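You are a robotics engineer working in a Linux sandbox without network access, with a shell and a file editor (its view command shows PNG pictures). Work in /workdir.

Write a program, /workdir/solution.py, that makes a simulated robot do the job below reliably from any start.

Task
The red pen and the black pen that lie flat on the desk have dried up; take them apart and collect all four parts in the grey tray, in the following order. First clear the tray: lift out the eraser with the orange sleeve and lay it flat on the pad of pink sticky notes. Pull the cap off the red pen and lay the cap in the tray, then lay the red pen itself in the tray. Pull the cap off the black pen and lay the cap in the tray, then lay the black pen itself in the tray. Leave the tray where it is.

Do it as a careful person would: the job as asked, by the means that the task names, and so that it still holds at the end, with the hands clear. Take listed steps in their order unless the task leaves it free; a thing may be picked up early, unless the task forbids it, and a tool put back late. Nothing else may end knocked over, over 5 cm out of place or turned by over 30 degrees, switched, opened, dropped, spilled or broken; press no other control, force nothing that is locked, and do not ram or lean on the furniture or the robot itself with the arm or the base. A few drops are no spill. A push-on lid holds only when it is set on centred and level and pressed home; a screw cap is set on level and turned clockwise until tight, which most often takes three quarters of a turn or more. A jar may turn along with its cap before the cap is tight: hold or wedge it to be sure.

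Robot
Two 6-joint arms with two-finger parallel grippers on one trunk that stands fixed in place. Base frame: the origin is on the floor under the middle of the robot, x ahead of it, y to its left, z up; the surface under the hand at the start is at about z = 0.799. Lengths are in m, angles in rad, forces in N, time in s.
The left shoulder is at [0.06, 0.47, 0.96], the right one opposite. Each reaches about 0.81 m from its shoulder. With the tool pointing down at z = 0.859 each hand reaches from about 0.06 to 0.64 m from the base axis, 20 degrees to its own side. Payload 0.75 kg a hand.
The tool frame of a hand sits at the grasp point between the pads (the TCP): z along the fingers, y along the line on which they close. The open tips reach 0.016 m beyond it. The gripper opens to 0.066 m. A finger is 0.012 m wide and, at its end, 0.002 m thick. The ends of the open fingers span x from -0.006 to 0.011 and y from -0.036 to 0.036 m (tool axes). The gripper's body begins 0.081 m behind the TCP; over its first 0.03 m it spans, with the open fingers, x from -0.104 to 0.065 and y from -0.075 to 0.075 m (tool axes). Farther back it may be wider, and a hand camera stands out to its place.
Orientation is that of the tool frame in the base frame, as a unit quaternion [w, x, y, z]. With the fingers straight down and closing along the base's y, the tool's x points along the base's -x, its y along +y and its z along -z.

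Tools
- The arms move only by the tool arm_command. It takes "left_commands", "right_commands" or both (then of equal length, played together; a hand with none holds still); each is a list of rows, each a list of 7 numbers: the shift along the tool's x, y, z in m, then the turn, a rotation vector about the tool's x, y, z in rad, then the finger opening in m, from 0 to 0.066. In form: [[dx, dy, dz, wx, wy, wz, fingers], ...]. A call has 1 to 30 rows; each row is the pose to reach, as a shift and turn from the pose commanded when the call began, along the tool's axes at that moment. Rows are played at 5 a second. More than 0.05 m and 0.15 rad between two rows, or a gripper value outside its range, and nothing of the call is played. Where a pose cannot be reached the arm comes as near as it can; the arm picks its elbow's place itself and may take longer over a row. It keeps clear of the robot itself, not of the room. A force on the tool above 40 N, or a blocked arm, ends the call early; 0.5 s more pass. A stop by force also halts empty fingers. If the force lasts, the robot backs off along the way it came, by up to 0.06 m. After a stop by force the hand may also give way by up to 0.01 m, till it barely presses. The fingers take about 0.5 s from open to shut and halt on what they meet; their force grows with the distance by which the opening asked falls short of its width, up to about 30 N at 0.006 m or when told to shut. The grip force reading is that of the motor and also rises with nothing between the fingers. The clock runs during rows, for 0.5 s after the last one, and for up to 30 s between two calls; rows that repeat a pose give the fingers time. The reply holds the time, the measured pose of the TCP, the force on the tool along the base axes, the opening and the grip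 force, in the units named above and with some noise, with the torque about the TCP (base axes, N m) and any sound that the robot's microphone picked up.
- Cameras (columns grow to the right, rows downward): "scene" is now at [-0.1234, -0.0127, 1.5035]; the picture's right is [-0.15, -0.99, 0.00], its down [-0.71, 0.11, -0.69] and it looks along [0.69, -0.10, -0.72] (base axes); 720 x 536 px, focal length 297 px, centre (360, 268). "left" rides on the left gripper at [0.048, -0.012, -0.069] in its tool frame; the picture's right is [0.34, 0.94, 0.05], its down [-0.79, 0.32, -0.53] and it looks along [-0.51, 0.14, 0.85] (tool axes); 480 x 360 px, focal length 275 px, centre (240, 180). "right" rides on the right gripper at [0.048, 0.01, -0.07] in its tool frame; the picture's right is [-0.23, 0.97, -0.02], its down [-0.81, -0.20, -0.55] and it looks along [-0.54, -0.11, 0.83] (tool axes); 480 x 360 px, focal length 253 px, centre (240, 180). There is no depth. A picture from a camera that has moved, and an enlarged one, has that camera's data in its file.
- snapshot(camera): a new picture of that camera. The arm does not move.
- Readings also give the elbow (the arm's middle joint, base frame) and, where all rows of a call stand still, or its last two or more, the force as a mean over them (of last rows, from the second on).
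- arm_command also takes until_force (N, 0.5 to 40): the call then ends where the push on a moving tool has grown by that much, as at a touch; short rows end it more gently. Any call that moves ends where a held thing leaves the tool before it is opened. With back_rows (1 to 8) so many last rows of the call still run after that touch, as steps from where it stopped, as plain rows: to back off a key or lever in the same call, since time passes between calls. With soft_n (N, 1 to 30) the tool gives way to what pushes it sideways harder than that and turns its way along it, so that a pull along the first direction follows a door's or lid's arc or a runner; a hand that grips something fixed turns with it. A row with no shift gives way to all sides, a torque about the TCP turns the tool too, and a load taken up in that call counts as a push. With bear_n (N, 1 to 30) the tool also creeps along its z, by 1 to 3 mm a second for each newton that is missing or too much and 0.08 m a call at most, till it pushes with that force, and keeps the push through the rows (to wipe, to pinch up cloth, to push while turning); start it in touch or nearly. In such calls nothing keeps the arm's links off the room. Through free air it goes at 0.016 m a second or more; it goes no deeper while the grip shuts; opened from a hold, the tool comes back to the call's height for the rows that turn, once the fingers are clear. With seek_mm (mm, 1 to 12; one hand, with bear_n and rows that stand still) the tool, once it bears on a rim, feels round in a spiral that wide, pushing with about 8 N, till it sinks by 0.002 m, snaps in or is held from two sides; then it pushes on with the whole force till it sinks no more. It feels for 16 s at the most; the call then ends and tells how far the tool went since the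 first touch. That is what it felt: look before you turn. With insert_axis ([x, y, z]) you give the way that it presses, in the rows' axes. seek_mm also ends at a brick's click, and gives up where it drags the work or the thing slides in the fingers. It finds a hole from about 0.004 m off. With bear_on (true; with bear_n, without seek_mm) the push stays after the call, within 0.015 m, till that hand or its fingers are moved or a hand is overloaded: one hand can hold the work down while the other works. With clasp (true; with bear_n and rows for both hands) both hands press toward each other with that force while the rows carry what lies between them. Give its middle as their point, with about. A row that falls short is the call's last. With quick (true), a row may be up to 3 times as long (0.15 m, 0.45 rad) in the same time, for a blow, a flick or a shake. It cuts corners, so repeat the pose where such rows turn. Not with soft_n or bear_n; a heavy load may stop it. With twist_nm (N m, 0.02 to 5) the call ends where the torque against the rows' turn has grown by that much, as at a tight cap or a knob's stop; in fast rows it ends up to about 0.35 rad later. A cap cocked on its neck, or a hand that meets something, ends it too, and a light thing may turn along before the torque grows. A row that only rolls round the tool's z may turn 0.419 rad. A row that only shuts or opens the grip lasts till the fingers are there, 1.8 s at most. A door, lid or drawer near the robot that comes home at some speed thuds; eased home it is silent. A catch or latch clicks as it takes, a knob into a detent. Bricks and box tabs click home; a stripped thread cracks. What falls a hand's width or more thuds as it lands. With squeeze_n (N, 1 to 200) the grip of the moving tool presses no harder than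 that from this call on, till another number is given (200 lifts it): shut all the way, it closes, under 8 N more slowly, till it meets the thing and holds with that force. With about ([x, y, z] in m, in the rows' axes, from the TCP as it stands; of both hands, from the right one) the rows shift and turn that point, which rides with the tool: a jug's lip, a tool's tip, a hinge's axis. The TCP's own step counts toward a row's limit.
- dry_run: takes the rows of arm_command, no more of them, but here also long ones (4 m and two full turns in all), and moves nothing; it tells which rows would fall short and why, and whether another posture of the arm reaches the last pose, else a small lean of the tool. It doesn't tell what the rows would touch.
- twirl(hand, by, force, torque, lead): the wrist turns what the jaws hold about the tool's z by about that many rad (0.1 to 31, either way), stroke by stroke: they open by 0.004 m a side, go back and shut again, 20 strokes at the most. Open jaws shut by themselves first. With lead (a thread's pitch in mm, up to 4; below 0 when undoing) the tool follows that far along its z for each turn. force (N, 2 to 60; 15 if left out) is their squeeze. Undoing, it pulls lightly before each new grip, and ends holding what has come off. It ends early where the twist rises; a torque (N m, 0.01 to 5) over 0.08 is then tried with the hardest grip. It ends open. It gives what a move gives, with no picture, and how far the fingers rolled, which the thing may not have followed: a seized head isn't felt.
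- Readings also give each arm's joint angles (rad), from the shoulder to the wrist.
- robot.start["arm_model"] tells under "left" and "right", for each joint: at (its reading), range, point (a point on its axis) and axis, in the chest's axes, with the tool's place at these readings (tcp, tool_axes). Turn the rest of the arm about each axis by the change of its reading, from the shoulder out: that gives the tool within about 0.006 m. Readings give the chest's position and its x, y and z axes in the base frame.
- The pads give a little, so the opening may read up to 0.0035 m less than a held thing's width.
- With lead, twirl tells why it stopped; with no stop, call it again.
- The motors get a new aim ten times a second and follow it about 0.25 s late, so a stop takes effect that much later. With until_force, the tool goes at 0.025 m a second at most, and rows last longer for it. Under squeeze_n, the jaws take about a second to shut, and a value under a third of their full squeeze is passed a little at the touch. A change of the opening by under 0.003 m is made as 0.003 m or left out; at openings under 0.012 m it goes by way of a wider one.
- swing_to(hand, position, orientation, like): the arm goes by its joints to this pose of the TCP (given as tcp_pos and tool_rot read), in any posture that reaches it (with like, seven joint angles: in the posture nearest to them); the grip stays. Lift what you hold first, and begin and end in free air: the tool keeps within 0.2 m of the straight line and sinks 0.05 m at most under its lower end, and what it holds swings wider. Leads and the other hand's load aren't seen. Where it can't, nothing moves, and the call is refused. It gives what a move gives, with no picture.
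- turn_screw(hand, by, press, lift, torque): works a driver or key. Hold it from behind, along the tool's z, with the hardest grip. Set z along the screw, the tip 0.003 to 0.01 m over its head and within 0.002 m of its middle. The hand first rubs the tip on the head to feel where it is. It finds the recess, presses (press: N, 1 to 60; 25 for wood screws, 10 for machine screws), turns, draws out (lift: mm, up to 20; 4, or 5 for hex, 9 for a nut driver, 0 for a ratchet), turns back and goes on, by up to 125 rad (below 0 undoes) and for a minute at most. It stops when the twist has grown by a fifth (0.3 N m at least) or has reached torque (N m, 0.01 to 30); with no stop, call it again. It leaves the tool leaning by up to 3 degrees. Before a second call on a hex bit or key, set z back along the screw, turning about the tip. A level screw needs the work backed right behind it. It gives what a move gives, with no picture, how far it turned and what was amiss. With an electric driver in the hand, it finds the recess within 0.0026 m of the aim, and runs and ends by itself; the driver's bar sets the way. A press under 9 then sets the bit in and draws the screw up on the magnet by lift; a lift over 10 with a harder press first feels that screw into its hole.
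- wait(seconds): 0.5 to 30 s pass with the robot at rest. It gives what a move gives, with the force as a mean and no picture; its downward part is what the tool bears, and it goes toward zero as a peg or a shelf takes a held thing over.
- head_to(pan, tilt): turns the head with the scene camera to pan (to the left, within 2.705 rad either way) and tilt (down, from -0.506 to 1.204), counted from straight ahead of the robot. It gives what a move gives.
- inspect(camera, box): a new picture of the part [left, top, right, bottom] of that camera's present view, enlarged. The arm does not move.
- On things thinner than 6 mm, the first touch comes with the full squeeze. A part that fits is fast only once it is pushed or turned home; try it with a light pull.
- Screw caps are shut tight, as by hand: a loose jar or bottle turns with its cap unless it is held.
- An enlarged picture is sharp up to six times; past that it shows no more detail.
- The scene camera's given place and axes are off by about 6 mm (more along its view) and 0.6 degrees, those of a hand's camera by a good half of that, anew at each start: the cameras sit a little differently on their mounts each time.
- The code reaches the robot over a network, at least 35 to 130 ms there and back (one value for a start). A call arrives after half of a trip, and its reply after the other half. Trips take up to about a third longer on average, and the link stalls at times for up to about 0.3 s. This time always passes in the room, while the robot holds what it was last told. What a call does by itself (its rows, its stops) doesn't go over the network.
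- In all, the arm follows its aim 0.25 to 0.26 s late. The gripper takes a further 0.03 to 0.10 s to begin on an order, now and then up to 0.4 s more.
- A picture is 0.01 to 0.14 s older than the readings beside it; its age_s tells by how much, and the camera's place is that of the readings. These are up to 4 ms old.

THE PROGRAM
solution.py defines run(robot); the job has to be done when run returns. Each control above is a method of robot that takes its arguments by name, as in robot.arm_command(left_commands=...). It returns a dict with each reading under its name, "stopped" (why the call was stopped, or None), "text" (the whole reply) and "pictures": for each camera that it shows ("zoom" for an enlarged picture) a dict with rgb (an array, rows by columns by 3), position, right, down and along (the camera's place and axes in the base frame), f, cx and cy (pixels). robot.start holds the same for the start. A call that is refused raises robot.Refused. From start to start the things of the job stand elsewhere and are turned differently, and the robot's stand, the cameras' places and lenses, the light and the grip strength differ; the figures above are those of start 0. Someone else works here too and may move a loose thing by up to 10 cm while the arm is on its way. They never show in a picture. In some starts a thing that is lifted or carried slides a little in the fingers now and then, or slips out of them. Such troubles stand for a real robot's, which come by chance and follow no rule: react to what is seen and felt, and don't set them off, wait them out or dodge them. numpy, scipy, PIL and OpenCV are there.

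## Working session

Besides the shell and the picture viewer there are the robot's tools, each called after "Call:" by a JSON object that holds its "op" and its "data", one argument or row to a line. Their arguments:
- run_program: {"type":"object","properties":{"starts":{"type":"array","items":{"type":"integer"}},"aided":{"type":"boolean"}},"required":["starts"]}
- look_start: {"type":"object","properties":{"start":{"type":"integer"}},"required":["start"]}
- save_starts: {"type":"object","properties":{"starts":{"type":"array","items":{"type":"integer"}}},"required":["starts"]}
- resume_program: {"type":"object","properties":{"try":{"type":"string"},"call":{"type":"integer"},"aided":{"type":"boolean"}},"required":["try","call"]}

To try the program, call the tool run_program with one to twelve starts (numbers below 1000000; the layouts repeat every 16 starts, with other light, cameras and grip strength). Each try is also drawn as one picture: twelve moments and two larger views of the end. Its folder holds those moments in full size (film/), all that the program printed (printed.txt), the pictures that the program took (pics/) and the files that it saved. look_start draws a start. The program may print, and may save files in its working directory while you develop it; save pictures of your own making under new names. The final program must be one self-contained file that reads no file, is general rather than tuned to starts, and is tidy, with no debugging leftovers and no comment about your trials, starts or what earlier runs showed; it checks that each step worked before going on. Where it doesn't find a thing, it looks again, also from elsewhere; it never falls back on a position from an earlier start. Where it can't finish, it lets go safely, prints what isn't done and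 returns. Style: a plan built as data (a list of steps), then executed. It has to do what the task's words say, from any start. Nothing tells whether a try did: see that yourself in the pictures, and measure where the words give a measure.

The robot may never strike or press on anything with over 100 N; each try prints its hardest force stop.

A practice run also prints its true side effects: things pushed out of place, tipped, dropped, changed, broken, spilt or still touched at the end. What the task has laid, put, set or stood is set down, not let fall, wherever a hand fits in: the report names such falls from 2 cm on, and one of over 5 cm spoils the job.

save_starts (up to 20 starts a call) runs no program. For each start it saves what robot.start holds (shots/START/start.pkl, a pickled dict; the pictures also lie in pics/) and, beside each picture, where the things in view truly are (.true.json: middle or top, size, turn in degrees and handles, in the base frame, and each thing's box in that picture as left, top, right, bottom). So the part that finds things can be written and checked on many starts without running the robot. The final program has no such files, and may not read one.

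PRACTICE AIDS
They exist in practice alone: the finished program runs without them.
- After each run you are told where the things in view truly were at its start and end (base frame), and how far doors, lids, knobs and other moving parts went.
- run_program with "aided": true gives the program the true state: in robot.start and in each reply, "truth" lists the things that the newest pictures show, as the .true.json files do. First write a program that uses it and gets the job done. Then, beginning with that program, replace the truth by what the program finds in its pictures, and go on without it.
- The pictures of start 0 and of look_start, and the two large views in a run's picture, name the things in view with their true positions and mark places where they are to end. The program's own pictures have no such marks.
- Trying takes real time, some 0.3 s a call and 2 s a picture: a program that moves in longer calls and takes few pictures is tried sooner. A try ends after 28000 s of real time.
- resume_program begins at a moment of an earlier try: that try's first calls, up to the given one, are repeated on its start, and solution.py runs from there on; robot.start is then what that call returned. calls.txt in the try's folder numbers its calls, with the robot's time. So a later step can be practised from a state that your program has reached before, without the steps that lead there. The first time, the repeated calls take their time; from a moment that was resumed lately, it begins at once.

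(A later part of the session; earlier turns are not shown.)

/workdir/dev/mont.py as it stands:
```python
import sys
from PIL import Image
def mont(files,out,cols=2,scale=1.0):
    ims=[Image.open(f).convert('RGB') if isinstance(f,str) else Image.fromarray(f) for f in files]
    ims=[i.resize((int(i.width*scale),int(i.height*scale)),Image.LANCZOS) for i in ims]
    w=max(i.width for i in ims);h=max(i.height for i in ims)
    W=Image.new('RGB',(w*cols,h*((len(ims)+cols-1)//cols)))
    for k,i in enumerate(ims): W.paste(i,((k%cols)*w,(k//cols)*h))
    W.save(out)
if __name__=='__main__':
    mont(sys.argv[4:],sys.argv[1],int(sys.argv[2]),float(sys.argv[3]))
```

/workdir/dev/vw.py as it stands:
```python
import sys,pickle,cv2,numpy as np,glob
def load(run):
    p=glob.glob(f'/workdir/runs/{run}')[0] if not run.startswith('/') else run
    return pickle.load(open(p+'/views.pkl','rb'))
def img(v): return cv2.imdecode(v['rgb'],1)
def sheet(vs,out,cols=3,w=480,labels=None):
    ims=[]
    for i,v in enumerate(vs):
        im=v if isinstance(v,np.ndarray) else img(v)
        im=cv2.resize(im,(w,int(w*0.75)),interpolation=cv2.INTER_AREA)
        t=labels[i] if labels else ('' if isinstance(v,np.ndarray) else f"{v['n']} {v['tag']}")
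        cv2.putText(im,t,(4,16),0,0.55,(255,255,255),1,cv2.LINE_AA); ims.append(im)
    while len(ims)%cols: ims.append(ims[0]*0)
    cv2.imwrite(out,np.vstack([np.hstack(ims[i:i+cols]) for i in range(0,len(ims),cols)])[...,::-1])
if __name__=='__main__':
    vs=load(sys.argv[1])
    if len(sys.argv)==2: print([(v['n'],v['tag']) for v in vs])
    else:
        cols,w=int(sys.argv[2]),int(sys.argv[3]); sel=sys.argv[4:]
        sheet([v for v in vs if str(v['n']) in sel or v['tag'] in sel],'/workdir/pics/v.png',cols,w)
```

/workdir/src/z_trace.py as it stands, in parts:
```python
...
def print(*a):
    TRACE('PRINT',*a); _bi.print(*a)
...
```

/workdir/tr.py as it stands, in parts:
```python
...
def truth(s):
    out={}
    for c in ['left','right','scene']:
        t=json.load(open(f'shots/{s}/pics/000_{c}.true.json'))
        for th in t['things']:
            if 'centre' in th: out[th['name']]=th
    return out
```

```bash
cd /workdir && for s in 1 2 5 8; do echo "== $s"; grep "still there\|align" runs/008_start$s/trace.txt | awk '{printf "%s; ", $0} END{print ""}' | sed 's/still there? //g; s/align \([0-9.]*\) \[[^]]*\]/A\1/g' | cut -c1-2600; done; echo; grep -v "  move\|   spot\|still there\|align\|overhang" runs/008_start1/trace.txt | cut -c1-200 | sed -n 1,60p
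```

```text
== 1
[9] A0.87 [10.1 -2.8 -0.3]; [12] A0.89 [ 8.9 -9.8  1.5]; [23] A0.72 [ 5.7 -3.2 -4.8]; [23] eraser 1.0 0.995; [25] eraser 0.956 0.96; [36] A0.81 [2.8 1.5 4.9]; [36] pad 0.881 0.978; [60] A0.61 [ 2.9 -0.7 -3.8]; [60] red pen 0.388 1.0; [62] red pen 0.393 1.0; [77] A0.67 [ 0.6 -1.5 -0.2]; [77] red pen 0.446 1.0; [79] red pen 0.447 1.0; [113] A0.66 [-0.6  0.7  0.6]; [113] red pen 0.516 1.0; [115] red pen 0.444 0.889; [130] A0.7 [0.3 1.5 1.1]; [154] A0.58 [-1.7 -0.3  0.2]; [154] red pen 0.403 1.0; [156] red pen 0.346 1.0; [170] A0.72 [ 0.7 -1.  -0.1]; [170] red pen 0.591 1.0; [172] red pen 0.574 1.0; [210] A0.58 [-0.5 -0.8 -0.2]; [210] red pen 0.446 1.0; [212] red pen 0.344 0.982; [226] A0.75 [ 0.1 -0.3 -0.1]; [226] red pen 0.681 1.0; [228] red pen 0.65 1.0; [265] A0.83 [-0.3 -0.3 -0.7]; [265] red pen 0.616 1.0; [267] red pen 0.576 0.882; [279] A0.71 [-0.6  1.5  0.6]; [304] A0.59 [ 0.5  0.5 -0.1]; [304] red pen 0.459 1.0; [306] red pen 0.347 1.0; [322] A0.72 [ 0.9 -1.  -0. ]; [322] red pen 0.584 1.0; [324] red pen 0.553 1.0; [359] A0.76 [-1.6 -3.8 -3. ]; [359] tray 0.987 0.633; [387] A0.65 [1.4 4.9 2.9]; [387] red barrel 0.553 0.939; [389] red barrel 0.401 0.925; [401] A0.82 [-0.8 -3.  -2.1]; [401] tray 1.0 0.519; [427] A0.67 [-0.5  0.7 -0.2]; [427] black pen 0.345 1.0; [429] black pen 0.172 1.0; [441] A0.67 [-0.1  0.2  0.3]; [456] A0.71 [0.2 3.2 1.8]; [490] A0.79 [ 0.8 -2.2 -0.9]; [490] tray 1.112 0.435; [514] A0.7 [-1.9  3.1  0.8]; [514] black barrel 0.631 1.0; [517] black barrel 0.578 0.931; [530] A0.78 [ 2.  -4.  -1.1]; [530] tray 0.997 0.503; 
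== 2
[9] A0.86 [11.1  8.5 -6.7]; [12] A0.85 [11.8  1.7 -6.6]; [23] A0.72 [ 2.1  2.5 -4.3]; [23] eraser 0.977 0.995; [25] eraser 0.594 0.944; [35] A0.74 [ 1.4 -2.3  1.6]; [35] pad 0.739 0.744; [60] A0.71 [1.8 0.2 1.9]; [60] red pen 0.374 0.722; [62] red pen 0.3 0.751; [74] A0.8 [-0.3 -0.5 -0.4]; [99] A0.72 [-1.  -2.6 -6.9]; [99] red pen 0.401 1.0; [102] red pen 0.289 0.996; [114] A0.68 [ 0.6 -0.   0.1]; [114] red pen 0.089 0.916; [129] A0.73 [-0.1 -0.1 -0.6]; [143] A0.68 [-0.2 -0.  -0.1]; [176] A0.7 [-2.   2.5  0.4]; [176] tray 0.93 0.478; [200] A0.71 [ 1.7 -2.8 -0.5]; [200] red barrel 0.39 0.658; [203] red barrel 0.308 0.65; [215] A0.76 [-1.9  1.2 -1.6]; [215] tray 1.0 0.358; [239] A0.66 [ 2.  -0.5 -0.8]; [239] black pen 0.399 0.964; [241] black pen 0.263 0.989; [252] A0.64 [-0.1 -0.   0.2]; [266] A0.72 [ 2.6 -0.9  2.3]; [296] A0.81 [-1.7  1.1 -1.3]; [296] tray 1.0 0.315; [318] A0.71 [ 1.2 -0.8  1. ]; [318] black barrel 0.719 0.694; [320] black barrel 0.541 0.8; [333] A0.84 [-1.5  1.2 -0.8]; [333] tray 0.999 0.346; 
== 5
[9] A0.85 [13.2 14.9  3.6]; [12] A0.87 [13.9  7.7  3.9]; [22] A0.51 [-2.5 -2.2  3. ]; [22] eraser 0.0 0.995; [34] A0.84 [ 5.1  7.7 -4.3]; [34] eraser 0.993 1.0; [36] eraser 0.358 0.934; [46] A0.75 [-4.7 -1.4  0.5]; [74] A0.61 [ -1.3 -10.9   0.9]; [74] eraser 1.0 0.995; [76] eraser 0.83 0.955; [88] A0.75 [4.3 1.1 2.8]; [88] pad 0.837 0.772; [109] A0.63 [ 3.2 -4.2 -1.4]; [109] red pen 0.419 0.862; [111] red pen 0.249 0.8; [123] A0.64 [-0.2 -0.1 -0.2]; [140] A0.84 [-1.5  0.8  0.6]; [165] A0.64 [-10.5   5.1 -11.1]; [165] red pen 0.284 0.889; [167] red pen 0.32 0.738; [183] A0.68 [ 0.2 -0.3 -0.6]; [183] red pen 0.397 0.933; [186] red pen 0.33 0.98; [220] A0.8 [2.7 2.5 0.4]; [220] tray 0.918 0.373; [244] A0.72 [-3.5 -1.4  0.4]; [244] red barrel 0.448 0.858; [246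] red barrel 0.161 0.808; [258] A0.71 [-0.   0.3 -0.4]; [275] A0.82 [2.8 0.5 0. ]; [275] tray 0.922 0.398; [301] A0.63 [ 1.5 -0.4 -3.2]; [301] black pen 0.3 0.707; [307] black pen 0.244 0.751; [318] A0.65 [ 0.3 -0.   0.2]; [334] A0.76 [-2.1 -3.9 -0.1]; [371] A0.82 [ 0.2  5.2 -0.3]; [371] tray 1.0 0.284; [394] A0.74 [-0.4 -4.6  0.1]; [394] black barrel 0.709 0.883; [396] black barrel 0.529 0.833; [411] A0.81 [2.4 3.5 0.2]; [411] tray 1.0 0.34; 
== 8
[9] A0.91 [ 7.3  8.6 -5.4]; [12] A0.93 [ 0.  -0.3 -8.3]; [22] A0.63 [-10.7 -13.5  -2.1]; [22] eraser 0.985 1.0; [24] eraser 0.564 0.96; [38] A0.76 [13.9  4.3  0.7]; [38] pad 0.62 0.651; [61] A0.6 [-9.3  1.7 -9.2]; [61] red pen 0.487 0.998; [64] red pen 0.362 0.904; [77] A0.72 [ 5.5  0.4 -0.8]; [77] red pen 0.67 0.587; [79] red pen 0.427 0.887; [104] A0.84 [-0.4  1.3 -0.8]; [129] A0.76 [0.6 0.5 1.2]; [129] red cap 0.8 1.0; [132] red cap 0.816 0.996; [145] A0.85 [ 0.1 -0.1  1.8]; [145] tray 0.778 0.259; [169] A0.69 [-0.2  0.5 -3.1]; [169] red barrel 0.33 0.75; [172] red barrel 0.136 0.697; [183] A0.69 [ 0.2 -0.3  0.1]; [197] A0.83 [-0.3 -3.5  0.9]; [197] tray 1.0 0.324; [222] A0.75 [-0.7  4.8 -1.2]; [222] black pen 0.366 1.0; [224] black pen 0.211 0.867; [235] A0.77 [-0.1 -0.2  0.2]; [249] A0.74 [ 0.4 -1.4  0.8]; [279] A0.72 [ 0.2  0.8 -0.2]; [302] A0.63 [ 0.6 -0.7 -0.7]; [302] black cap 0.666 1.0; [304] black cap 0.602 0.97; [316] A0.87 [ 1.  -3.1  0.7]; [316] tray 0.947 0.336; 

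[13] desk 799.404 [(array([ 1.4,  2.2, -0.5]), array([10.6, -2.8, -0.9])), (array([ 1.4, -0.9, -1.9]), array([ 9.4, -9.8,  0.9]))]
[18] STEP ('lay', 'eraser', 'pad') 0 t 21.0
[18] relay? 14.043 17.875
[18] ROUTE eraser right 14.0 Hold(name='eraser', along=-0.009, skew=0.0, lean=0.6457718232379019, width=0.020763541209248376) [18.4  6.  37. ] [76.4  0.  37. ]
[31] grasped Hold(name='eraser', along=-0.009, skew=0.0, lean=0.6457718232379019, width=0.020763541209248376) 0.02 [1.5 1.7 1.5]
[45] set down eraser -0.547 [436.   56.5 809.4] 76.423
[56] STEP ('uncap', 'red') 0 t 67.0
[56] pull cost 1.09
[71] grasped Hold(name='red barrel', along=-0.041, skew=0.0, lean=0.6283185307179586, width=0.008) 0.007 [ 1.4 -0.8  2.9]
[85] grasped Hold(name='red cap', along=0.047, skew=3.141592653589793, lean=0.6283185307179586, width=0.012) 0.012 [1.1 1.7 1.8]
[88] pull -0.034 [463.4 -58.4 804.7] [0.4, -6.5, -5.5] 0.007
[89] pull 0.428 [459.5 -63.8 807.3] [2.4, -14.3, -6.4] 0.007
[90] pull 10.056 [457.8 -65.9 808.3] [2.6, -13.1, -6.0] 0.007
[91] pull 29.942 [459.7 -64.8 808. ] [3.5, -14.2, -6.3] 0.006
[92] NOTE arm_command stopped in row 4 (right hand): the held thing left the tool; the commanded pose is now the measured one []
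[97] PRINT Trying to pull the cap off the red pen: the red cap slipped out of the right hand
[108] STEP ('uncap', 'red') 1 t 127.6
[108] pull cost 3.146
[108] ROUTE red pen right 1.6 Hold(name='red pen', along=0.005, skew=3.141592653589793, lean=0.5585053606381855, width=0.012168210419452569) [89.9  0.  32. ] [105.   0.  32.]
[125] grasped Hold(name='red pen', along=0.005, skew=3.141592653589793, lean=0.5585053606381855, width=0.012168210419452569) 0.007 [0.2 1.2 2. ]
[139] set down red pen 1.632 [ 470.  -120.   799.4] -75.0
[150] STEP ('uncap', 'red') 2 t 170.6
[150] pull cost 0.342
[165] grasped Hold(name='red barrel', along=-0.041, skew=0.0, lean=0.6283185307179586, width=0.008) 0.007 [-3.5 -2.5  2.7]
[180] grasped Hold(name='red cap', along=0.047, skew=3.141592653589793, lean=0.6283185307179586, width=0.012) 0.012 [-0.4  0.3  1.9]
[183] pull 0.04 [456.7 -86.4 805.6] [-2.3, 1.1, -5.1] 0.007
[184] pull -0.012 [456.1 -89.3 807.9] [1.8, -6.4, -6.0] 0.007
[185] pull 0.557 [455.8 -91.7 809.7] [5.7, -11.2, -6.4] 0.006
[186] pull 23.757 [458.1 -90.9 810.7] [7.9, -11.4, -6.2] 0.007
[187] pull 47.455 [458.2 -90.4 810.5] [7.4, -12.7, -4.7] 0.007
[188] NOTE arm_command stopped in row 4 (right hand): the held thing left the tool; the commanded pose is now the measured one []
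[194] PRINT Trying to pull the cap off the red pen: the red cap slipped out of the right hand
[205] STEP ('uncap', 'red') 3 t 236.6
[205] pull cost 1.349
[221] grasped Hold(name='red barrel', along=-0.041, skew=0.0, lean=0.6283185307179586, width=0.008) 0.007 [-1.1 -1.8  2.7]
[238] grasped Hold(name='red cap', along=0.047, skew=3.141592653589793, lean=0.6283185307179586, width=0.012) 0.012 [-1.4  0.6  2. ]
[241] pull -0.359 [ 460.  -108.5  804.6] [-2.5, -0.2, -5.2] 0.007
[242] pull 23.011 [ 462.8 -107.7  805.4] [0.1, 0.8, -0.6] 0.006
[243] pull 23.124 [ 460.  -110.6  806.9] [1.9, -6.3, 0.4] 0.006
[244] pull 24.415 [ 459.  -113.8  808.9] [5.6, -12.8, -5.5] 0.007
[245] NOTE arm_command stopped in row 4 (left hand): the held thing left the tool; the commanded pose is now the measured one []
[245] pull 67.938 [ 462.4 -109.4  808.2] [-4.6, 3.6, -0.7] 0.0
[249] PRINT Trying to pull the cap off the red pen: the red barrel slipped out of the left hand
[260] STEP ('uncap', 'red') 4 t 303.2
[260] pull cost inf
[260] ROUTE red pen right 1.6 Hold(name='red pen', along=0.005, skew=3.141592653589793, lean=0.5585053606381855, width=0.012285029718705584) [107.4   0.   32. ] [105.   0.  32.]
[274] grasped Hold(name='red pen', along=0.005, skew=3.141592653589793, lean=0.5585053606381855, width=0.012285029718705584) 0.007 [1.  0.5 1.8]
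[289] set down red pen 1.222 [ 470.  -120.   799.4] -75.0
[300] STEP ('uncap', 'red') 5 t 346.7
[300] pull cost 0.342
[316] grasped Hold(name='red barrel', along=-0.041, skew=0.0, lean=0.6283185307179586, width=0.008) 0.007 [-1.4 -3.   2.3]
[332] grasped Hold(name='red cap', along=0.047, skew=3.141592653589793, lean=0.6283185307179586, width=0.012) 0.012 [-0.3  0.8  1.6]
[335] pull -0.126 [454.6 -82.6 804.6] [-1.1, -3.1, -4.4] 0.007
[336] pull 0.147 [453.5 -85.4 806.2] [2.4, -9.7, -5.7] 0.007
[337] pull 0.958 [453.1 -87.6 807.9] [5.2, -13.9, -6.4] 0.007
[338] pull 1.618 [452.3 -88.7 808.7] [5.8, -16.6, -7.5] 0.007
[339] NOTE arm_command None ['heard: pop']
[339] pull 60.067 [459.8 -81.2 807.2] [8.9, -11.0, -3.2] 0.007
[356] STEP ('lay', 'red cap', 'tray') 0 t 409.3
[356] ROUTE red cap right 3.2 Hold(name='red cap', along=0.0, skew=3.141592653589793, lean=0.6283185307179586, width=0.0122) [90.5  0.  36.7] [63.8 -9.  36. ]
```

```bash
cd /workdir && grep -v "  move\|still there\|align" runs/008_start8/trace.txt | cut -c1-200 | sed -n '/ROUTE red barrel/,$p' | head -70; for s in 1 2 5 8; do grep "spot tray" runs/008_start$s/trace.txt | awk '{print $1,$4,$5,$6}' | uniq -f1 | tr '\n' ' ' | sed 's/(array(//g' | cut -c1-600; echo; done
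```

```text
[165] ROUTE red barrel left 4.7 Hold(name='red barrel', along=0.0, skew=0.0, lean=0.5585053606381855, width=0.00809691299260075) [-87.   0.  32.] [-73.3  18.   32. ]
[172] PRINT Trying to lay the red barrel in the tray: the red barrel is no longer where it was
[176]    spot tray (array([638.4,  67.8]), -98, 1.0, 1.0)
[177]    spot pad (array([402.8, 313.4]), 152, 0.95, 0.97)
[177]    spot eraser (array([398.3, 310.6]), 18, 1.08, 0.96)
[177]    spot red cap (array([665.8, 102.6]), 112, 0.98, 1.0)
[178]    spot red barrel (array([469.7,  68.6]), -87, 1.01, 0.79)
[179]    spot black pen (array([419.5,  40.3]), -103, 0.94, 0.78)
[179] overhang eraser -7.645 [2.7 4.5]
[179] overhang red cap -16.614 [-38.4  22. ]
[179] overhang red barrel 130.041 [  23.8 -167.1]
[179] STEP ('lay', 'red barrel', 'tray') 1 t 189.1
[179] ROUTE red barrel left 4.6 Hold(name='red barrel', along=0.0, skew=0.0, lean=0.5585053606381855, width=0.00809691299260075) [-87.   0.  32.] [-73.4  18.   32. ]
[192] grasped Hold(name='red barrel', along=0.0, skew=0.0, lean=0.5585053606381855, width=0.00809691299260075) 0.006 [-0.9 -0.7  1.1]
[207] set down red barrel 0.964 [639.4  67.7 810.9] -73.386
[215]    spot tray (array([636.9,  66.9]), 82, 1.0, 1.0)
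[216]    spot pad (array([402.7, 313.2]), 62, 0.96, 0.97)
[216]    spot eraser (array([398. , 310.4]), 18, 1.07, 0.99)
[216]    spot red cap (array([663.7, 102. ]), -67, 0.99, 0.99)
[216]    spot red barrel (array([641.3,  69.8]), -75, 1.0, 0.6)
[217]    spot black pen (array([419.1,  36.7]), -103, 0.99, 0.75)
[217] overhang eraser -7.951 [-4.6  2.9]
[217] overhang red cap -16.755 [ 38.6 -21.5]
[217] overhang red barrel -11.64 [ 3.5 -4. ]
[217] STEP ('uncap', 'black') 0 t 226.1
[217] pull cost 0.342
[224] PRINT Trying to pull the cap off the black pen: the black pen is no longer where it was
[229]    spot tray (array([636.8,  67. ]), 82, 1.0, 1.0)
[230]    spot pad (array([403. , 313.2]), -117, 0.95, 0.97)
[230]    spot eraser (array([397.9, 310.3]), 18, 1.06, 1.0)
[230]    spot red cap (array([664. , 101.7]), -68, 0.98, 1.0)
[230]    spot red barrel (array([641. ,  69.7]), -75, 1.0, 0.57)
[231]    spot black pen (array([418.9,  36.8]), -103, 0.99, 0.8)
[231] overhang eraser -7.898 [ 4.9 -3.2]
[231] overhang red cap -16.823 [ 38.3 -22. ]
[231] overhang red barrel -11.94 [ 3.3 -3.8]
[231] STEP ('uncap', 'black') 1 t 242.3
[231] pull cost 0.342
[243] grasped Hold(name='black barrel', along=-0.041, skew=0.0, lean=0.6283185307179586, width=0.008) 0.006 [-0.8 -0.5  0.9]
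[257] grasped Hold(name='black cap', along=0.047, skew=3.141592653589793, lean=0.6283185307179586, width=0.012) 0.012 [-0.3  0.8  0.3]
[260] pull -0.063 [421.6  68.1 816.2] [-4.5, -4.8, -7.2] 0.006
[261] NOTE arm_command None ['heard: pop']
[261] pull 20.869 [425.9  71.  817.5] [2.8, -2.8, -6.3] 0.007
[262] pull 41.358 [428.3  73.9 817.1] [2.9, -3.2, -6.3] 0.006
[263] pull 58.395 [428.3  73.9 817.1] [2.1, -2.9, -6.1] 0.006
[275]    spot tray (array([636.9,  66.9]), -98, 1.0, 1.0)
[276]    spot pad (array([403. , 313.4]), 62, 0.95, 0.97)
[276]    spot eraser (array([397.9, 310.5]), 18, 1.07, 1.0)
[276]    spot red cap (array([664. , 101.8]), 112, 0.98, 1.0)
[276]    spot red barrel (array([641.3,  69.5]), -75, 1.0, 0.58)
[277]    spot black barrel (array([419.1,  39. ]), -102, 1.01, 0.72)
[277] overhang eraser -7.462 [-5.   3.2]
[277] overhang red cap -16.819 [-38.4  21.9]
[277] overhang red barrel -11.806 [-3.2  4. ]
[277] STEP ('lay', 'black cap', 'tray') 0 t 292.2
[277] relay? None 5.062
[277] ROUTE black cap right 5.1 Hold(name='black cap', along=0.0, skew=3.141592653589793, lean=0.6283185307179586, width=0.012) [89.9  0.4 37.2] [90.  0. 36.]
[287] set down black cap 0.156 [470.    0.  806.9] -90.0
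[295]    spot tray (array([636.8,  66.8]), -98, 1.0, 1.0)
[296]    spot pad (array([403. , 313.2]), -117, 0.95, 0.97)
[296]    spot eraser (array([398.4, 310.5]), 18, 1.07, 0.96)
[296]    spot red cap (array([664. , 101.8]), 112, 0.98, 1.0)
[296]    spot red barrel (array([641. ,  69.7]), -75, 1.0, 0.57)
[297]    spot black cap (array([472.9,  -0. ]), -92, 0.97, 0.91)
[298]    spot black barrel (array([419. ,  39.1]), -102, 1.01, 0.75)
[298] overhang eraser -7.901 [ 4.5 -2.9]
[298] overhang red cap -16.794 [-38.4  22. ]
[298] overhang red barrel -11.768 [-3.4  3.8]
[298] overhang black cap 107.02 [  89.3 -152.8]
[298] STEP ('lay', 'black cap', 'tray') 1 t 312.6
[14] [611.2, -26.4]), -71, [15] [610.6, -26.3]), 109, [53] [609.6, -23.2]), -71, [104] [609.5, -23.4]), -71, [147] [609.5, -23.2]), 109, [256] [609.6, -23.2]), 109, [297] [609.6, -23.3]), 109, [353] [609.7, -23.4]), -71, [379] [607.6, -22.4]), 108, [420] [606.2, -20.4]), 109, [434] [605.9, -20.3]), 109, [486] [606. , -20.2]), [508] [600.4, -21.5]), -71, [547] [602. , -21.1]), 

[14] [618.3, -38.2]), 71, [15] [618. , -38.3]), [52] [617.9, -38.5]), 71, [91] [618. , -38.5]), [171] [617.8, -38.5]), 71, [193] [620.6, -39.7]), 71, [232] [619.2, -37.4]), 71, [246] [619.3, -37.2]), -109, [292] [619.2, -37.3]), 71, [312] [616.6, -35.9]), 71, [349] [615.6, -33.3]), -108, 

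[14] [638.3, -71.3]), 99, [15] [637.7, -71.3]), -81, [27] [637.9, -71.4]), 99, [65] [636.2, -62.1]), 99, [102] [636.4, -62.3]), 99, [116] [636.3, -62.1]), 99, [157] [636.4, -62.3]), 99, [214] [636.5, -62.1]), -81, [237] [634.7, -59.3]), 99, [251] [634.7, -59.5]), 99, [294] [632.6, -57.3]), 99, [311] [632.9, -57.5]), -81, [366] [632.7, -57.3]), 99, [388] [633.3, -56.9]), 99, [427] [633.4, -56.7]), 99, 

[14] [639. , 78.7]), [15] [638.4, 78.7]), 82, [53] [640. , 69.4]), [99] [640. , 69.6]), [120] [640.2, 69.6]), -98, [162] [638.4, 67.9]), -98, [176] [638.4, 67.8]), -98, [215] [636.9, 66.9]), 82, [229] [636.8, 67. ]), [275] [636.9, 66.9]), -98, [295] [636.8, 66.8]), -98, [335] [632. , 66.7]), [340] [632. , 66.9]), [345] [632. , 66.7]), [365] [632. , 66.9]), 
```

```bash
cd /workdir && sed -n '/^\[298\] STEP/,/^\[341\]/p' runs/008_start8/trace.txt | cut -c1-180 | tail -42; python3 dev/vw.py 008_start8 3 520 22 32 53 169 316 335; python3 dev/vw.py 008_start8 | tr -d "'" | cut -c1-900; ls runs/008_start8/pics | head -30
```

```text
[308]   move left [474.5  -0.1 808.1] [-92.2   0.1  32.1] err [-0.2  0.2 -0. ] [ 0.2 -0.1 -0.2] [1.1, 0.2, 6.4] 0.03
[309]   move left [474.3   0.1 806.1] [-92.1   0.   31.9] err [ 0.4 -0.3  1.9] [-0.1  0.   0.3] [9.2, -4.0, 8.3] 0.03
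[310]   move left [474.7  -0.2 806. ] [-92.2   0.1  32.2] err [ 0.6 -0.5  1.8] [ 0.1 -0.   0.2] [10.5, -4.7, 10.9] 0.03
[311] grasped Hold(name='black cap', along=0.0, skew=0.0, lean=0.5585053606381855, width=0.011687956183865946) 0.012 [ 2.4 -0.9  1.1]
[313]   move left [475.3  -0.9 848.9] [-92.    0.1  32.3] err [ -1.    1.3 -13.4] [-0.1 -0.5 -0.7] [-1.7, 2.2, -8.5] 0.012
[314]   move left [475.3  -0.9 848.9] [-92.    0.1  32.3] err [-0.1  0.2  0.1] [ 0.1 -0.1 -0.1] [-1.1, 2.2, -8.8] 0.012
[315]   move left [611.6  49.9 848.9] [-83.1  18.   32. ] err [-2.3 -2.6  5.8] [-0.2 -0.3  1. ] [-24.4, 15.4, 1.2] 0.012
[316] align 0.87 [-0.3 -0.1 -0.3] [ 1.  -3.1  0.7]
[316] still there? tray 0.947 0.336
[317]   move left [612.8  40.  836.9] [-83.1  18.   32. ] err [2.6 1.3 0. ] [ 0.2  0.4 -0.1] [-28.4, 18.8, 0.0] 0.012
[318]   move left [615.4  41.2 832.9] [-82.9  18.4  31.9] err [-1.5  0.9 -3.8] [-0.1 -0.3 -0.4] [10.0, -4.1, 5.0] 0.012
[319]   move left [613.9  42.1 825.1] [-83.   18.1  31.5] err [-1.   0.3 -0.3] [ 0.  -0.2 -0. ] [-21.6, 14.2, 2.6] 0.012
[320]   move left [612.9  42.4 820.7] [-83.   17.9  31.5] err [ 0.5 -0.3  1.1] [ 0.   0.1 -0.1] [-17.3, 11.0, 3.5] 0.012
[321]   move left [613.5  42.2 817.8] [-82.9  18.   31.4] err [ 0.9 -0.8  3.4] [0.2 0.3 0.2] [-2.4, 2.4, 5.2] 0.012
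[322]   move left [614.3  41.3 817.3] [-82.7  18.2  31.7] err [ 0.3 -0.4 -0. ] [-0.2 -0.   0.1] [-1.9, 0.7, 4.6] 0.012
[323]   move left [614.6  40.9 813.3] [-82.9  18.2  31.7] err [ 1.  -0.3  2.2] [0.1 0.3 0.2] [6.1, -3.6, 5.7] 0.012
[324]   move left [615.6  40.5 811.9] [-82.7  18.5  32. ] err [ 0.8 -0.3  3. ] [0.1 0.1 0.2] [-1.5, 2.5, 7.6] 0.012
[325]   move left [616.5  40.2 811.9] [-82.7  18.7  32.1] err [ 0.8 -0.6  2.9] [0.2 0.3 0.2] [8.8, -4.3, 7.8] 0.012
[326]   move left [617.3  39.6 811.9] [-82.5  19.   32.4] err [ 0.6 -0.4  2.7] [0.  0.2 0.2] [3.4, -1.2, 8.8] 0.012
[327]   move left [617.8  39.2 811.9] [-82.5  19.1  32.6] err [ 0.2 -0.2  2.6] [0.1 0.1 0.1] [-7.5, 5.7, 10.9] 0.012
[327] set down black cap 2.62 [612.8  40.  810.9] -83.109
[330]   move left [618.7  38.3 848.9] [-82.1  19.1  32.9] err [ -4.2   2.1 -25.3] [-0.9 -1.3 -1.5] [3.2, -0.8, -8.2] 0.019
[331]   move left [618.7  38.3 848.9] [-82.1  19.1  32.9] err [ 0.8 -0.3 -1. ] [-0.   0.1 -0.3] [1.7, -0.1, -8.5] 0.019
[332]   move left [619.6  38.  881.9] [-82.1  19.2  32.6] err [ 0.1 -1.   0.3] [ 0.1 -0.2  0.2] [-1.5, 1.1, -9.7] 0.019
[333]   move left [280.  470.  996.9] [-40.1   0.    0. ] err [ 2.  -1.2 22.2] [-0.1 -0.7  2.8] [12.3, -1.5, 5.4] 0.019
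[335]    spot tray (array([632. ,  66.7]), -98, 1.0, 1.0)
[336]    spot pad (array([402.7, 313.2]), 62, 0.96, 0.97)
[336]    spot eraser (array([397.7, 310.2]), 18, 1.06, 1.0)
[336]    spot red cap (array([659.4, 101.6]), 112, 0.99, 0.98)
[336]    spot red barrel (array([637.1,  69.6]), -75, 1.0, 0.55)
[336]    spot red barrel (array([779.7, 395. ]), -112, 0.94, 0.43)
[337]    spot red barrel (array([778.4, 395.2]), -113, 0.95, 0.68)
[337]    spot black cap (array([613.6,  40.2]), 95, 1.0, 0.82)
[338]    spot black barrel (array([419.1,  38.9]), -102, 1.01, 0.72)
[338] overhang eraser -7.737 [-5.   3.1]
[338] overhang red cap -16.594 [-38.5  22.1]
[338] overhang red barrel 337.042 [-346.2   97.4]
[338] STEP ('lay', 'red barrel', 'tray') 2 t 350.8
[338] relay? None None
[338] PRINT Trying to lay the red barrel in the tray: no hand can bring the red barrel to the tray
[340]    spot tray (array([632. ,  66.9]), 82, 1.0, 1.0)
[341]    spot pad (array([403. , 313.2]), -117, 0.95, 0.97)
[(7, zoom), (9, left), (12, right), (14, zoom), (15, zoom), (16, zoom), (17, zoom), (18, zoom), (22, left), (33, held), (38, left), (47, down), (52, zoom), (53, zoom), (54, zoom), (55, zoom), (56, zoom), (61, left), (72, held), (77, right), (86, held), (98, zoom), (99, zoom), (100, zoom), (101, zoom), (102, zoom), (104, right), (113, down), (119, zoom), (120, zoom), (121, zoom), (122, zoom), (123, zoom), (124, zoom), (129, left), (140, held), (145, left), (155, down), (161, zoom), (162, zoom), (163, zoom), (164, zoom), (165, zoom), (169, left), (175, zoom), (176, zoom), (177, zoom), (178, zoom), (179, zoom), (183, left), (193, held), (197, left), (208, down), (214, zoom), (215, zoom), (216, zoom), (217, zoom), (222, left), (228, zoom), (229, zoom), (230, zoom), (231, zoom), (235, left), (244, held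), (249, right), (258, held), (274, zoom), (275, zoom), (276, zoom), (277, zoom), (279, righ
000_left.json
000_left.png
000_right.json
000_right.png
000_scene.json
000_scene.png
003_left.json
003_left.png
006_right.json
006_right.png
007_scene.json
007_scene.png
008_zoom.json
008_zoom.png
010_left.json
010_left.png
014_right.json
014_right.png
017_zoom.json
017_zoom.png
018_zoom.json
018_zoom.png
019_zoom.json
019_zoom.png
020_zoom.json
020_zoom.png
021_zoom.json
021_zoom.png
026_left.json
026_left.png
```

View /workdir/pics/v.png

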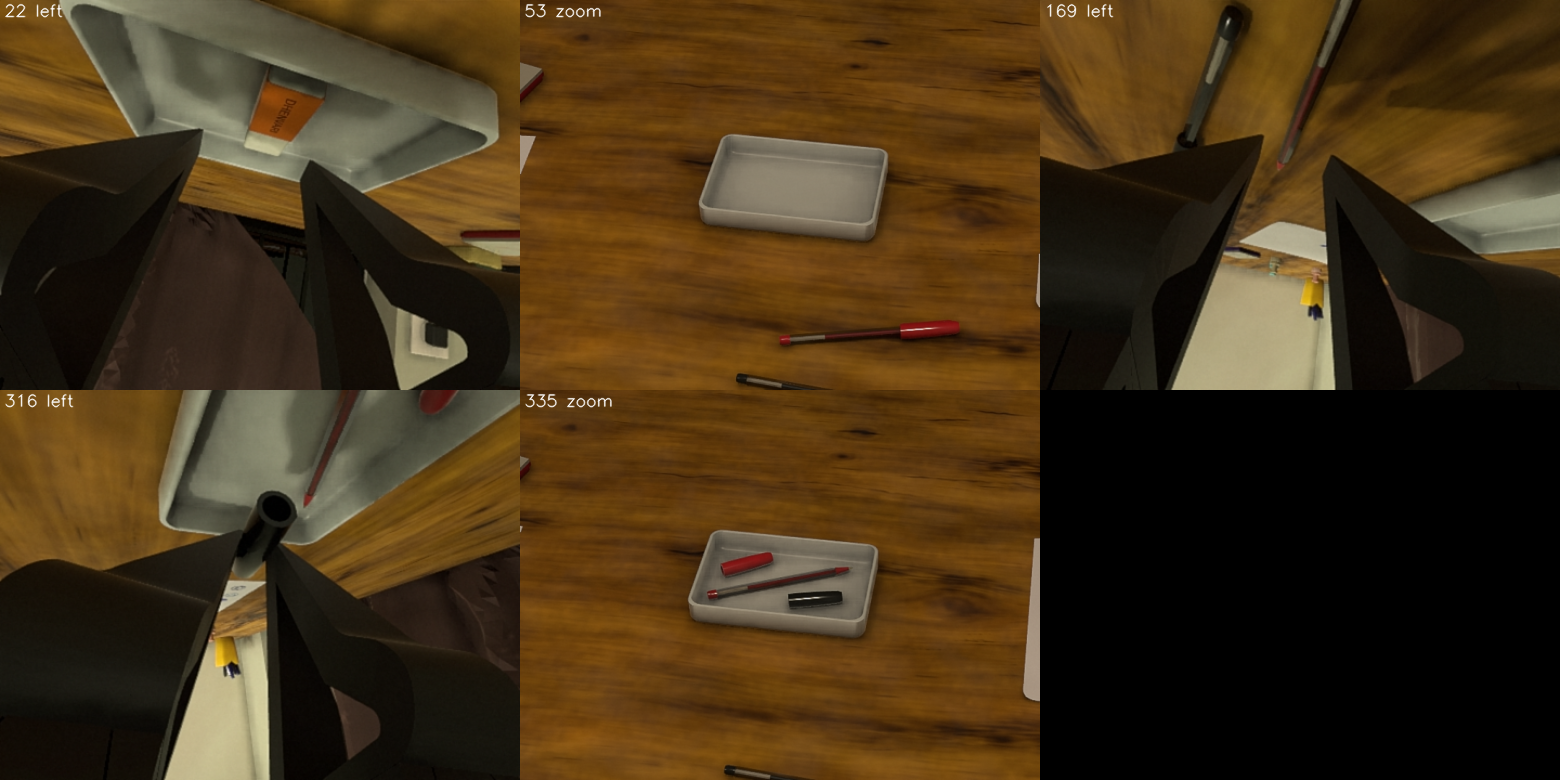

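```bash
cd /workdir && sed -n '/^\[18\] ROUTE/,/^\[38\]/p' runs/008_start8/trace.txt | cut -c1-180; sed -n '/^\[3[01]\] ROUTE/,/^\[46\]/p' runs/008_start5/trace.txt | cut -c1-180; ls runs/008_start8/pics/*png | sed -n 15,19p; ls runs/008_start5/pics/*png | sed -n 15,26p; cat tr.py; python3 - <<'EOF'
from tr import truth
for s in range(16):
    t=truth(s)
    print(s,{k:[round(x,2) for x in v['middle'][:2]] for k,v in t.items() if 'middle' in v and not any(w in k for w in('pen','eraser','lid','cap','sticky','tray')) and abs(v['middle'][1])<0.5})
EOF
```

```text
[18] ROUTE eraser left 12.9 Hold(name='eraser', along=-0.003, skew=0.0, lean=0.6457718232379019, width=0.022725966209878143) [-7.9  0.  37. ] [17.4  0.  37. ]
[19]   move left [613.4  81.4 881.9] [-7.9  0.  37. ] err [-11.   -1.6 -27.1] [-0.6  1.4 -1.1] [-18.8, 18.8, 1.7] 0.041
[20]   move left [613.4  81.4 881.9] [-7.9  0.  37. ] err [-1.7 -2.9 -7.6] [-0.1  0.  -0.3] [-6.4, 5.3, -6.8] 0.041
[21]   move left [613.4  81.4 845.9] [-7.9  0.  37. ] err [-0.3  2.2  4.6] [0.4 0.  0.1] [4.1, -5.2, 5.2] 0.041
[22] align 0.63 [ 0.7 -3.2  0.3] [-10.7 -13.5  -2.1]
[22] still there? eraser 0.985 1.0
[23]   move left [633.2  78.7 827.9] [-7.9  0.  37. ] err [ 0.1  0.6 -0.4] [-0.3  0.1  0.2] [-26.2, 20.8, 1.5] 0.041
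[24] still there? eraser 0.564 0.96
[25]   move left [633.4  79.3 823.5] [-8.3  0.1 37.2] err [0.8 0.1 0.8] [-0.  -0.1 -0.1] [5.0, -4.7, 4.8] 0.041
[26]   move left [634.1  79.3 820.3] [-8.3 -0.1 37.1] err [-1.   0.6 -2.1] [-0.2 -0.1 -0.2] [-5.4, 3.0, 3.8] 0.041
[27]   move left [633.2  79.9 814.2] [-8.5 -0.2 36.9] err [0.  0.  1.7] [0.  0.1 0.1] [-6.3, 4.6, 5.4] 0.041
[28]   move left [633.2  79.9 813.3] [-8.4 -0.  37. ] err [ 1.2 -0.2  2.5] [0.  0.  0.4] [-19.4, 15.0, 5.4] 0.041
[29]   move left [634.4  79.7 813.3] [-8.4 -0.  37.4] err [0.1 0.2 2.2] [0.2 0.2 0.1] [-15.3, 11.5, 5.8] 0.041
[30]   move left [634.5  79.9 813.3] [-8.2  0.2 37.5] err [0.2 0.  2.1] [0. 0. 0.] [-15.6, 10.7, 8.8] 0.041
[31]   move left [634.7  79.9 813.3] [-8.2  0.2 37.5] err [ 1.1 -0.5  1.9] [0.  0.  0.1] [-13.3, 10.5, 7.8] 0.041
[32] grasped Hold(name='eraser', along=-0.003, skew=0.0, lean=0.6457718232379019, width=0.022725966209878143) 0.022 [4.5 0.4 4.4]
[34]   move left [637.7  79.1 848.9] [-8.4 -0.1 38.1] err [ -3.3   2.7 -21. ] [ 0.5  0.6 -1.7] [5.3, -3.8, -8.8] 0.022
[35]   move left [637.7  79.1 848.9] [-8.4 -0.1 38.1] err [ 0.5 -0.6 -0.1] [ 0.1 -0.2 -0.2] [-1.4, 0.9, -9.1] 0.022
[36]   move left [390.6 309.3 848.9] [17.4  0.  37. ] err [ 2.9 -1.6 22.9] [-0.6 -1.5  1. ] [12.5, -6.5, -5.9] 0.022
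[37]   move left [390.6 309.3 848.9] [17.4  0.  37. ] err [-1.2  2.8 -1.7] [0.4 0.4 0.1] [1.9, -2.1, 6.7] 0.022
[38] align 0.76 [-2.2 -1.3 -3.6] [13.9  4.3  0.7]
[30] ROUTE eraser right 14.3 Hold(name='eraser', along=-0.003, skew=0.0, lean=0.5585053606381855, width=0.020758483446892326) [10.  0. 32.] [ 0.  0. 32.]
[31]   move right [ 623.7 -103.5  871.2] [10.  0. 32.] err [-15.7  -4.8 -29.4] [-0.  -1.  -1.7] [-20.6, -18.3, -0.1] 0.039
[32]   move right [ 623.7 -103.5  871.2] [10.  0. 32.] err [3.4 1.9 0. ] [ 0.1 -0.6  0.3] [-24.3, -18.5, -2.3] 0.039
[33]   move right [ 623.7 -103.5  835.2] [10.  0. 32.] err [-2.  -0.5  3.3] [-0.3  0.1 -0.3] [6.0, 4.3, 6.0] 0.039
[34] align 0.84 [-0.4 -0.7 -0.7] [ 5.1  7.7 -4.3]
[34] still there? eraser 0.993 1.0
[35]   move right [ 643.4 -100.   817.2] [10.  0. 32.] err [ 1.3  0.8 -2.3] [0.3 0.1 0.1] [-24.9, -18.4, 1.8] 0.039
[36] still there? eraser 0.358 0.934
[37]   move right [644.7 -99.2 811. ] [10.3  0.1 32.1] err [-0.1 -0.  -0.8] [ 0.1 -0.  -0.1] [-19.4, -14.0, 2.0] 0.039
[38]   move right [644.6 -99.2 806.2] [10.4  0.1 32. ] err [ 0.6 -0.5  0.3] [ 0.   0.  -0.1] [3.3, 3.2, 4.5] 0.039
[39]   move right [645.2 -99.7 802.6] [10.4  0.1 31.9] err [0.4 0.3 1.5] [-0.1  0.1  0.1] [5.8, 4.9, 5.5] 0.039
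[40]   move right [645.6 -99.4 802.6] [10.3  0.2 32. ] err [ 0.1 -0.2 -0.2] [-0.  -0.1 -0. ] [-0.3, 0.4, 6.4] 0.039
[41] grasped Hold(name='eraser', along=-0.003, skew=0.0, lean=0.5585053606381855, width=0.020758483446892326) 0.019 [2.5 0.1 2. ]
[43]   move right [645.9 -99.9 838.2] [10.3  0.1 32. ] err [ -0.6  -0.8 -12.6] [-0.1 -0.2 -0.4] [-3.8, -3.6, -8.2] 0.019
[44]   move right [645.9 -99.9 838.2] [10.3  0.1 32. ] err [1.4 0.5 0.1] [-0.4 -0.1 -0.2] [-4.1, -3.0, -9.7] 0.019
[45]   move right [437.    0.  838.2] [ 0.  0. 32.] err [ 2.5 -2.   8.4] [ 0.7 -0.4  1.1] [9.5, 14.3, -5.5] 0.019
[46] align 0.75 [ 0.3 -0.2  0.2] [-4.7 -1.4  0.5]
runs/008_start8/pics/026_left.png
runs/008_start8/pics/028_left.png
runs/008_start8/pics/039_left.png
runs/008_start8/pics/045_left.png
runs/008_start8/pics/055_left.png
runs/008_start5/pics/026_right.png
runs/008_start5/pics/031_zoom.png
runs/008_start5/pics/032_zoom.png
runs/008_start5/pics/033_zoom.png
runs/008_start5/pics/034_zoom.png
runs/008_start5/pics/035_zoom.png
runs/008_start5/pics/040_right.png
runs/008_start5/pics/042_right.png
runs/008_start5/pics/049_right.png
runs/008_start5/pics/054_right.png
runs/008_start5/pics/068_right.png
runs/008_start5/pics/076_zoom.png
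import json,glob
def truth(s):
    out={}
    for c in ['left','right','scene']:
        t=json.load(open(f'shots/{s}/pics/000_{c}.true.json'))
        for th in t['things']:
            if 'centre' in th: out[th['name']]=th
    return out
0 {}
1 {}
2 {}
3 {}
4 {}
5 {}
6 {}
7 {}
8 {}
9 {}
10 {}
11 {}
12 {}
13 {}
14 {}
15 {}
```

```bash
cd /workdir && python3 dev/mont.py pics/v.png 3 1.0 runs/008_start8/pics/0{26,28,39}_left.png runs/008_start5/pics/0{40,42,49}_right.png; python3 - <<'EOF'
from tr import truth
for s in range(16):
    t=truth(s)
    print(s,{k:[round(x,2) for x in v['centre'][:2]] for k,v in t.items() if not any(w in k for w in('pen','eraser','lid','cap','sticky','tray','sheet')) and abs(v['centre'][1])<0.5})
EOF
grep -n "left_gripper_force\|right_gripper" runs/008_start1/calls.txt | head -3; head -3 runs/008_start1/calls.txt | cut -c1-300
```

```text
0 {}
1 {}
2 {}
3 {}
4 {}
5 {}
6 {'red ink pad': [0.77, 0.22]}
7 {}
8 {'red ink pad': [0.8, 0.37], 'violet ink pad': [0.49, -0.45]}
9 {}
10 {}
11 {}
12 {'red ink pad': [0.76, 0.41]}
13 {}
14 {}
15 {}
1 1.1 s head_to
2 4.2 s arm_command
3 4.3 s snapshot
```

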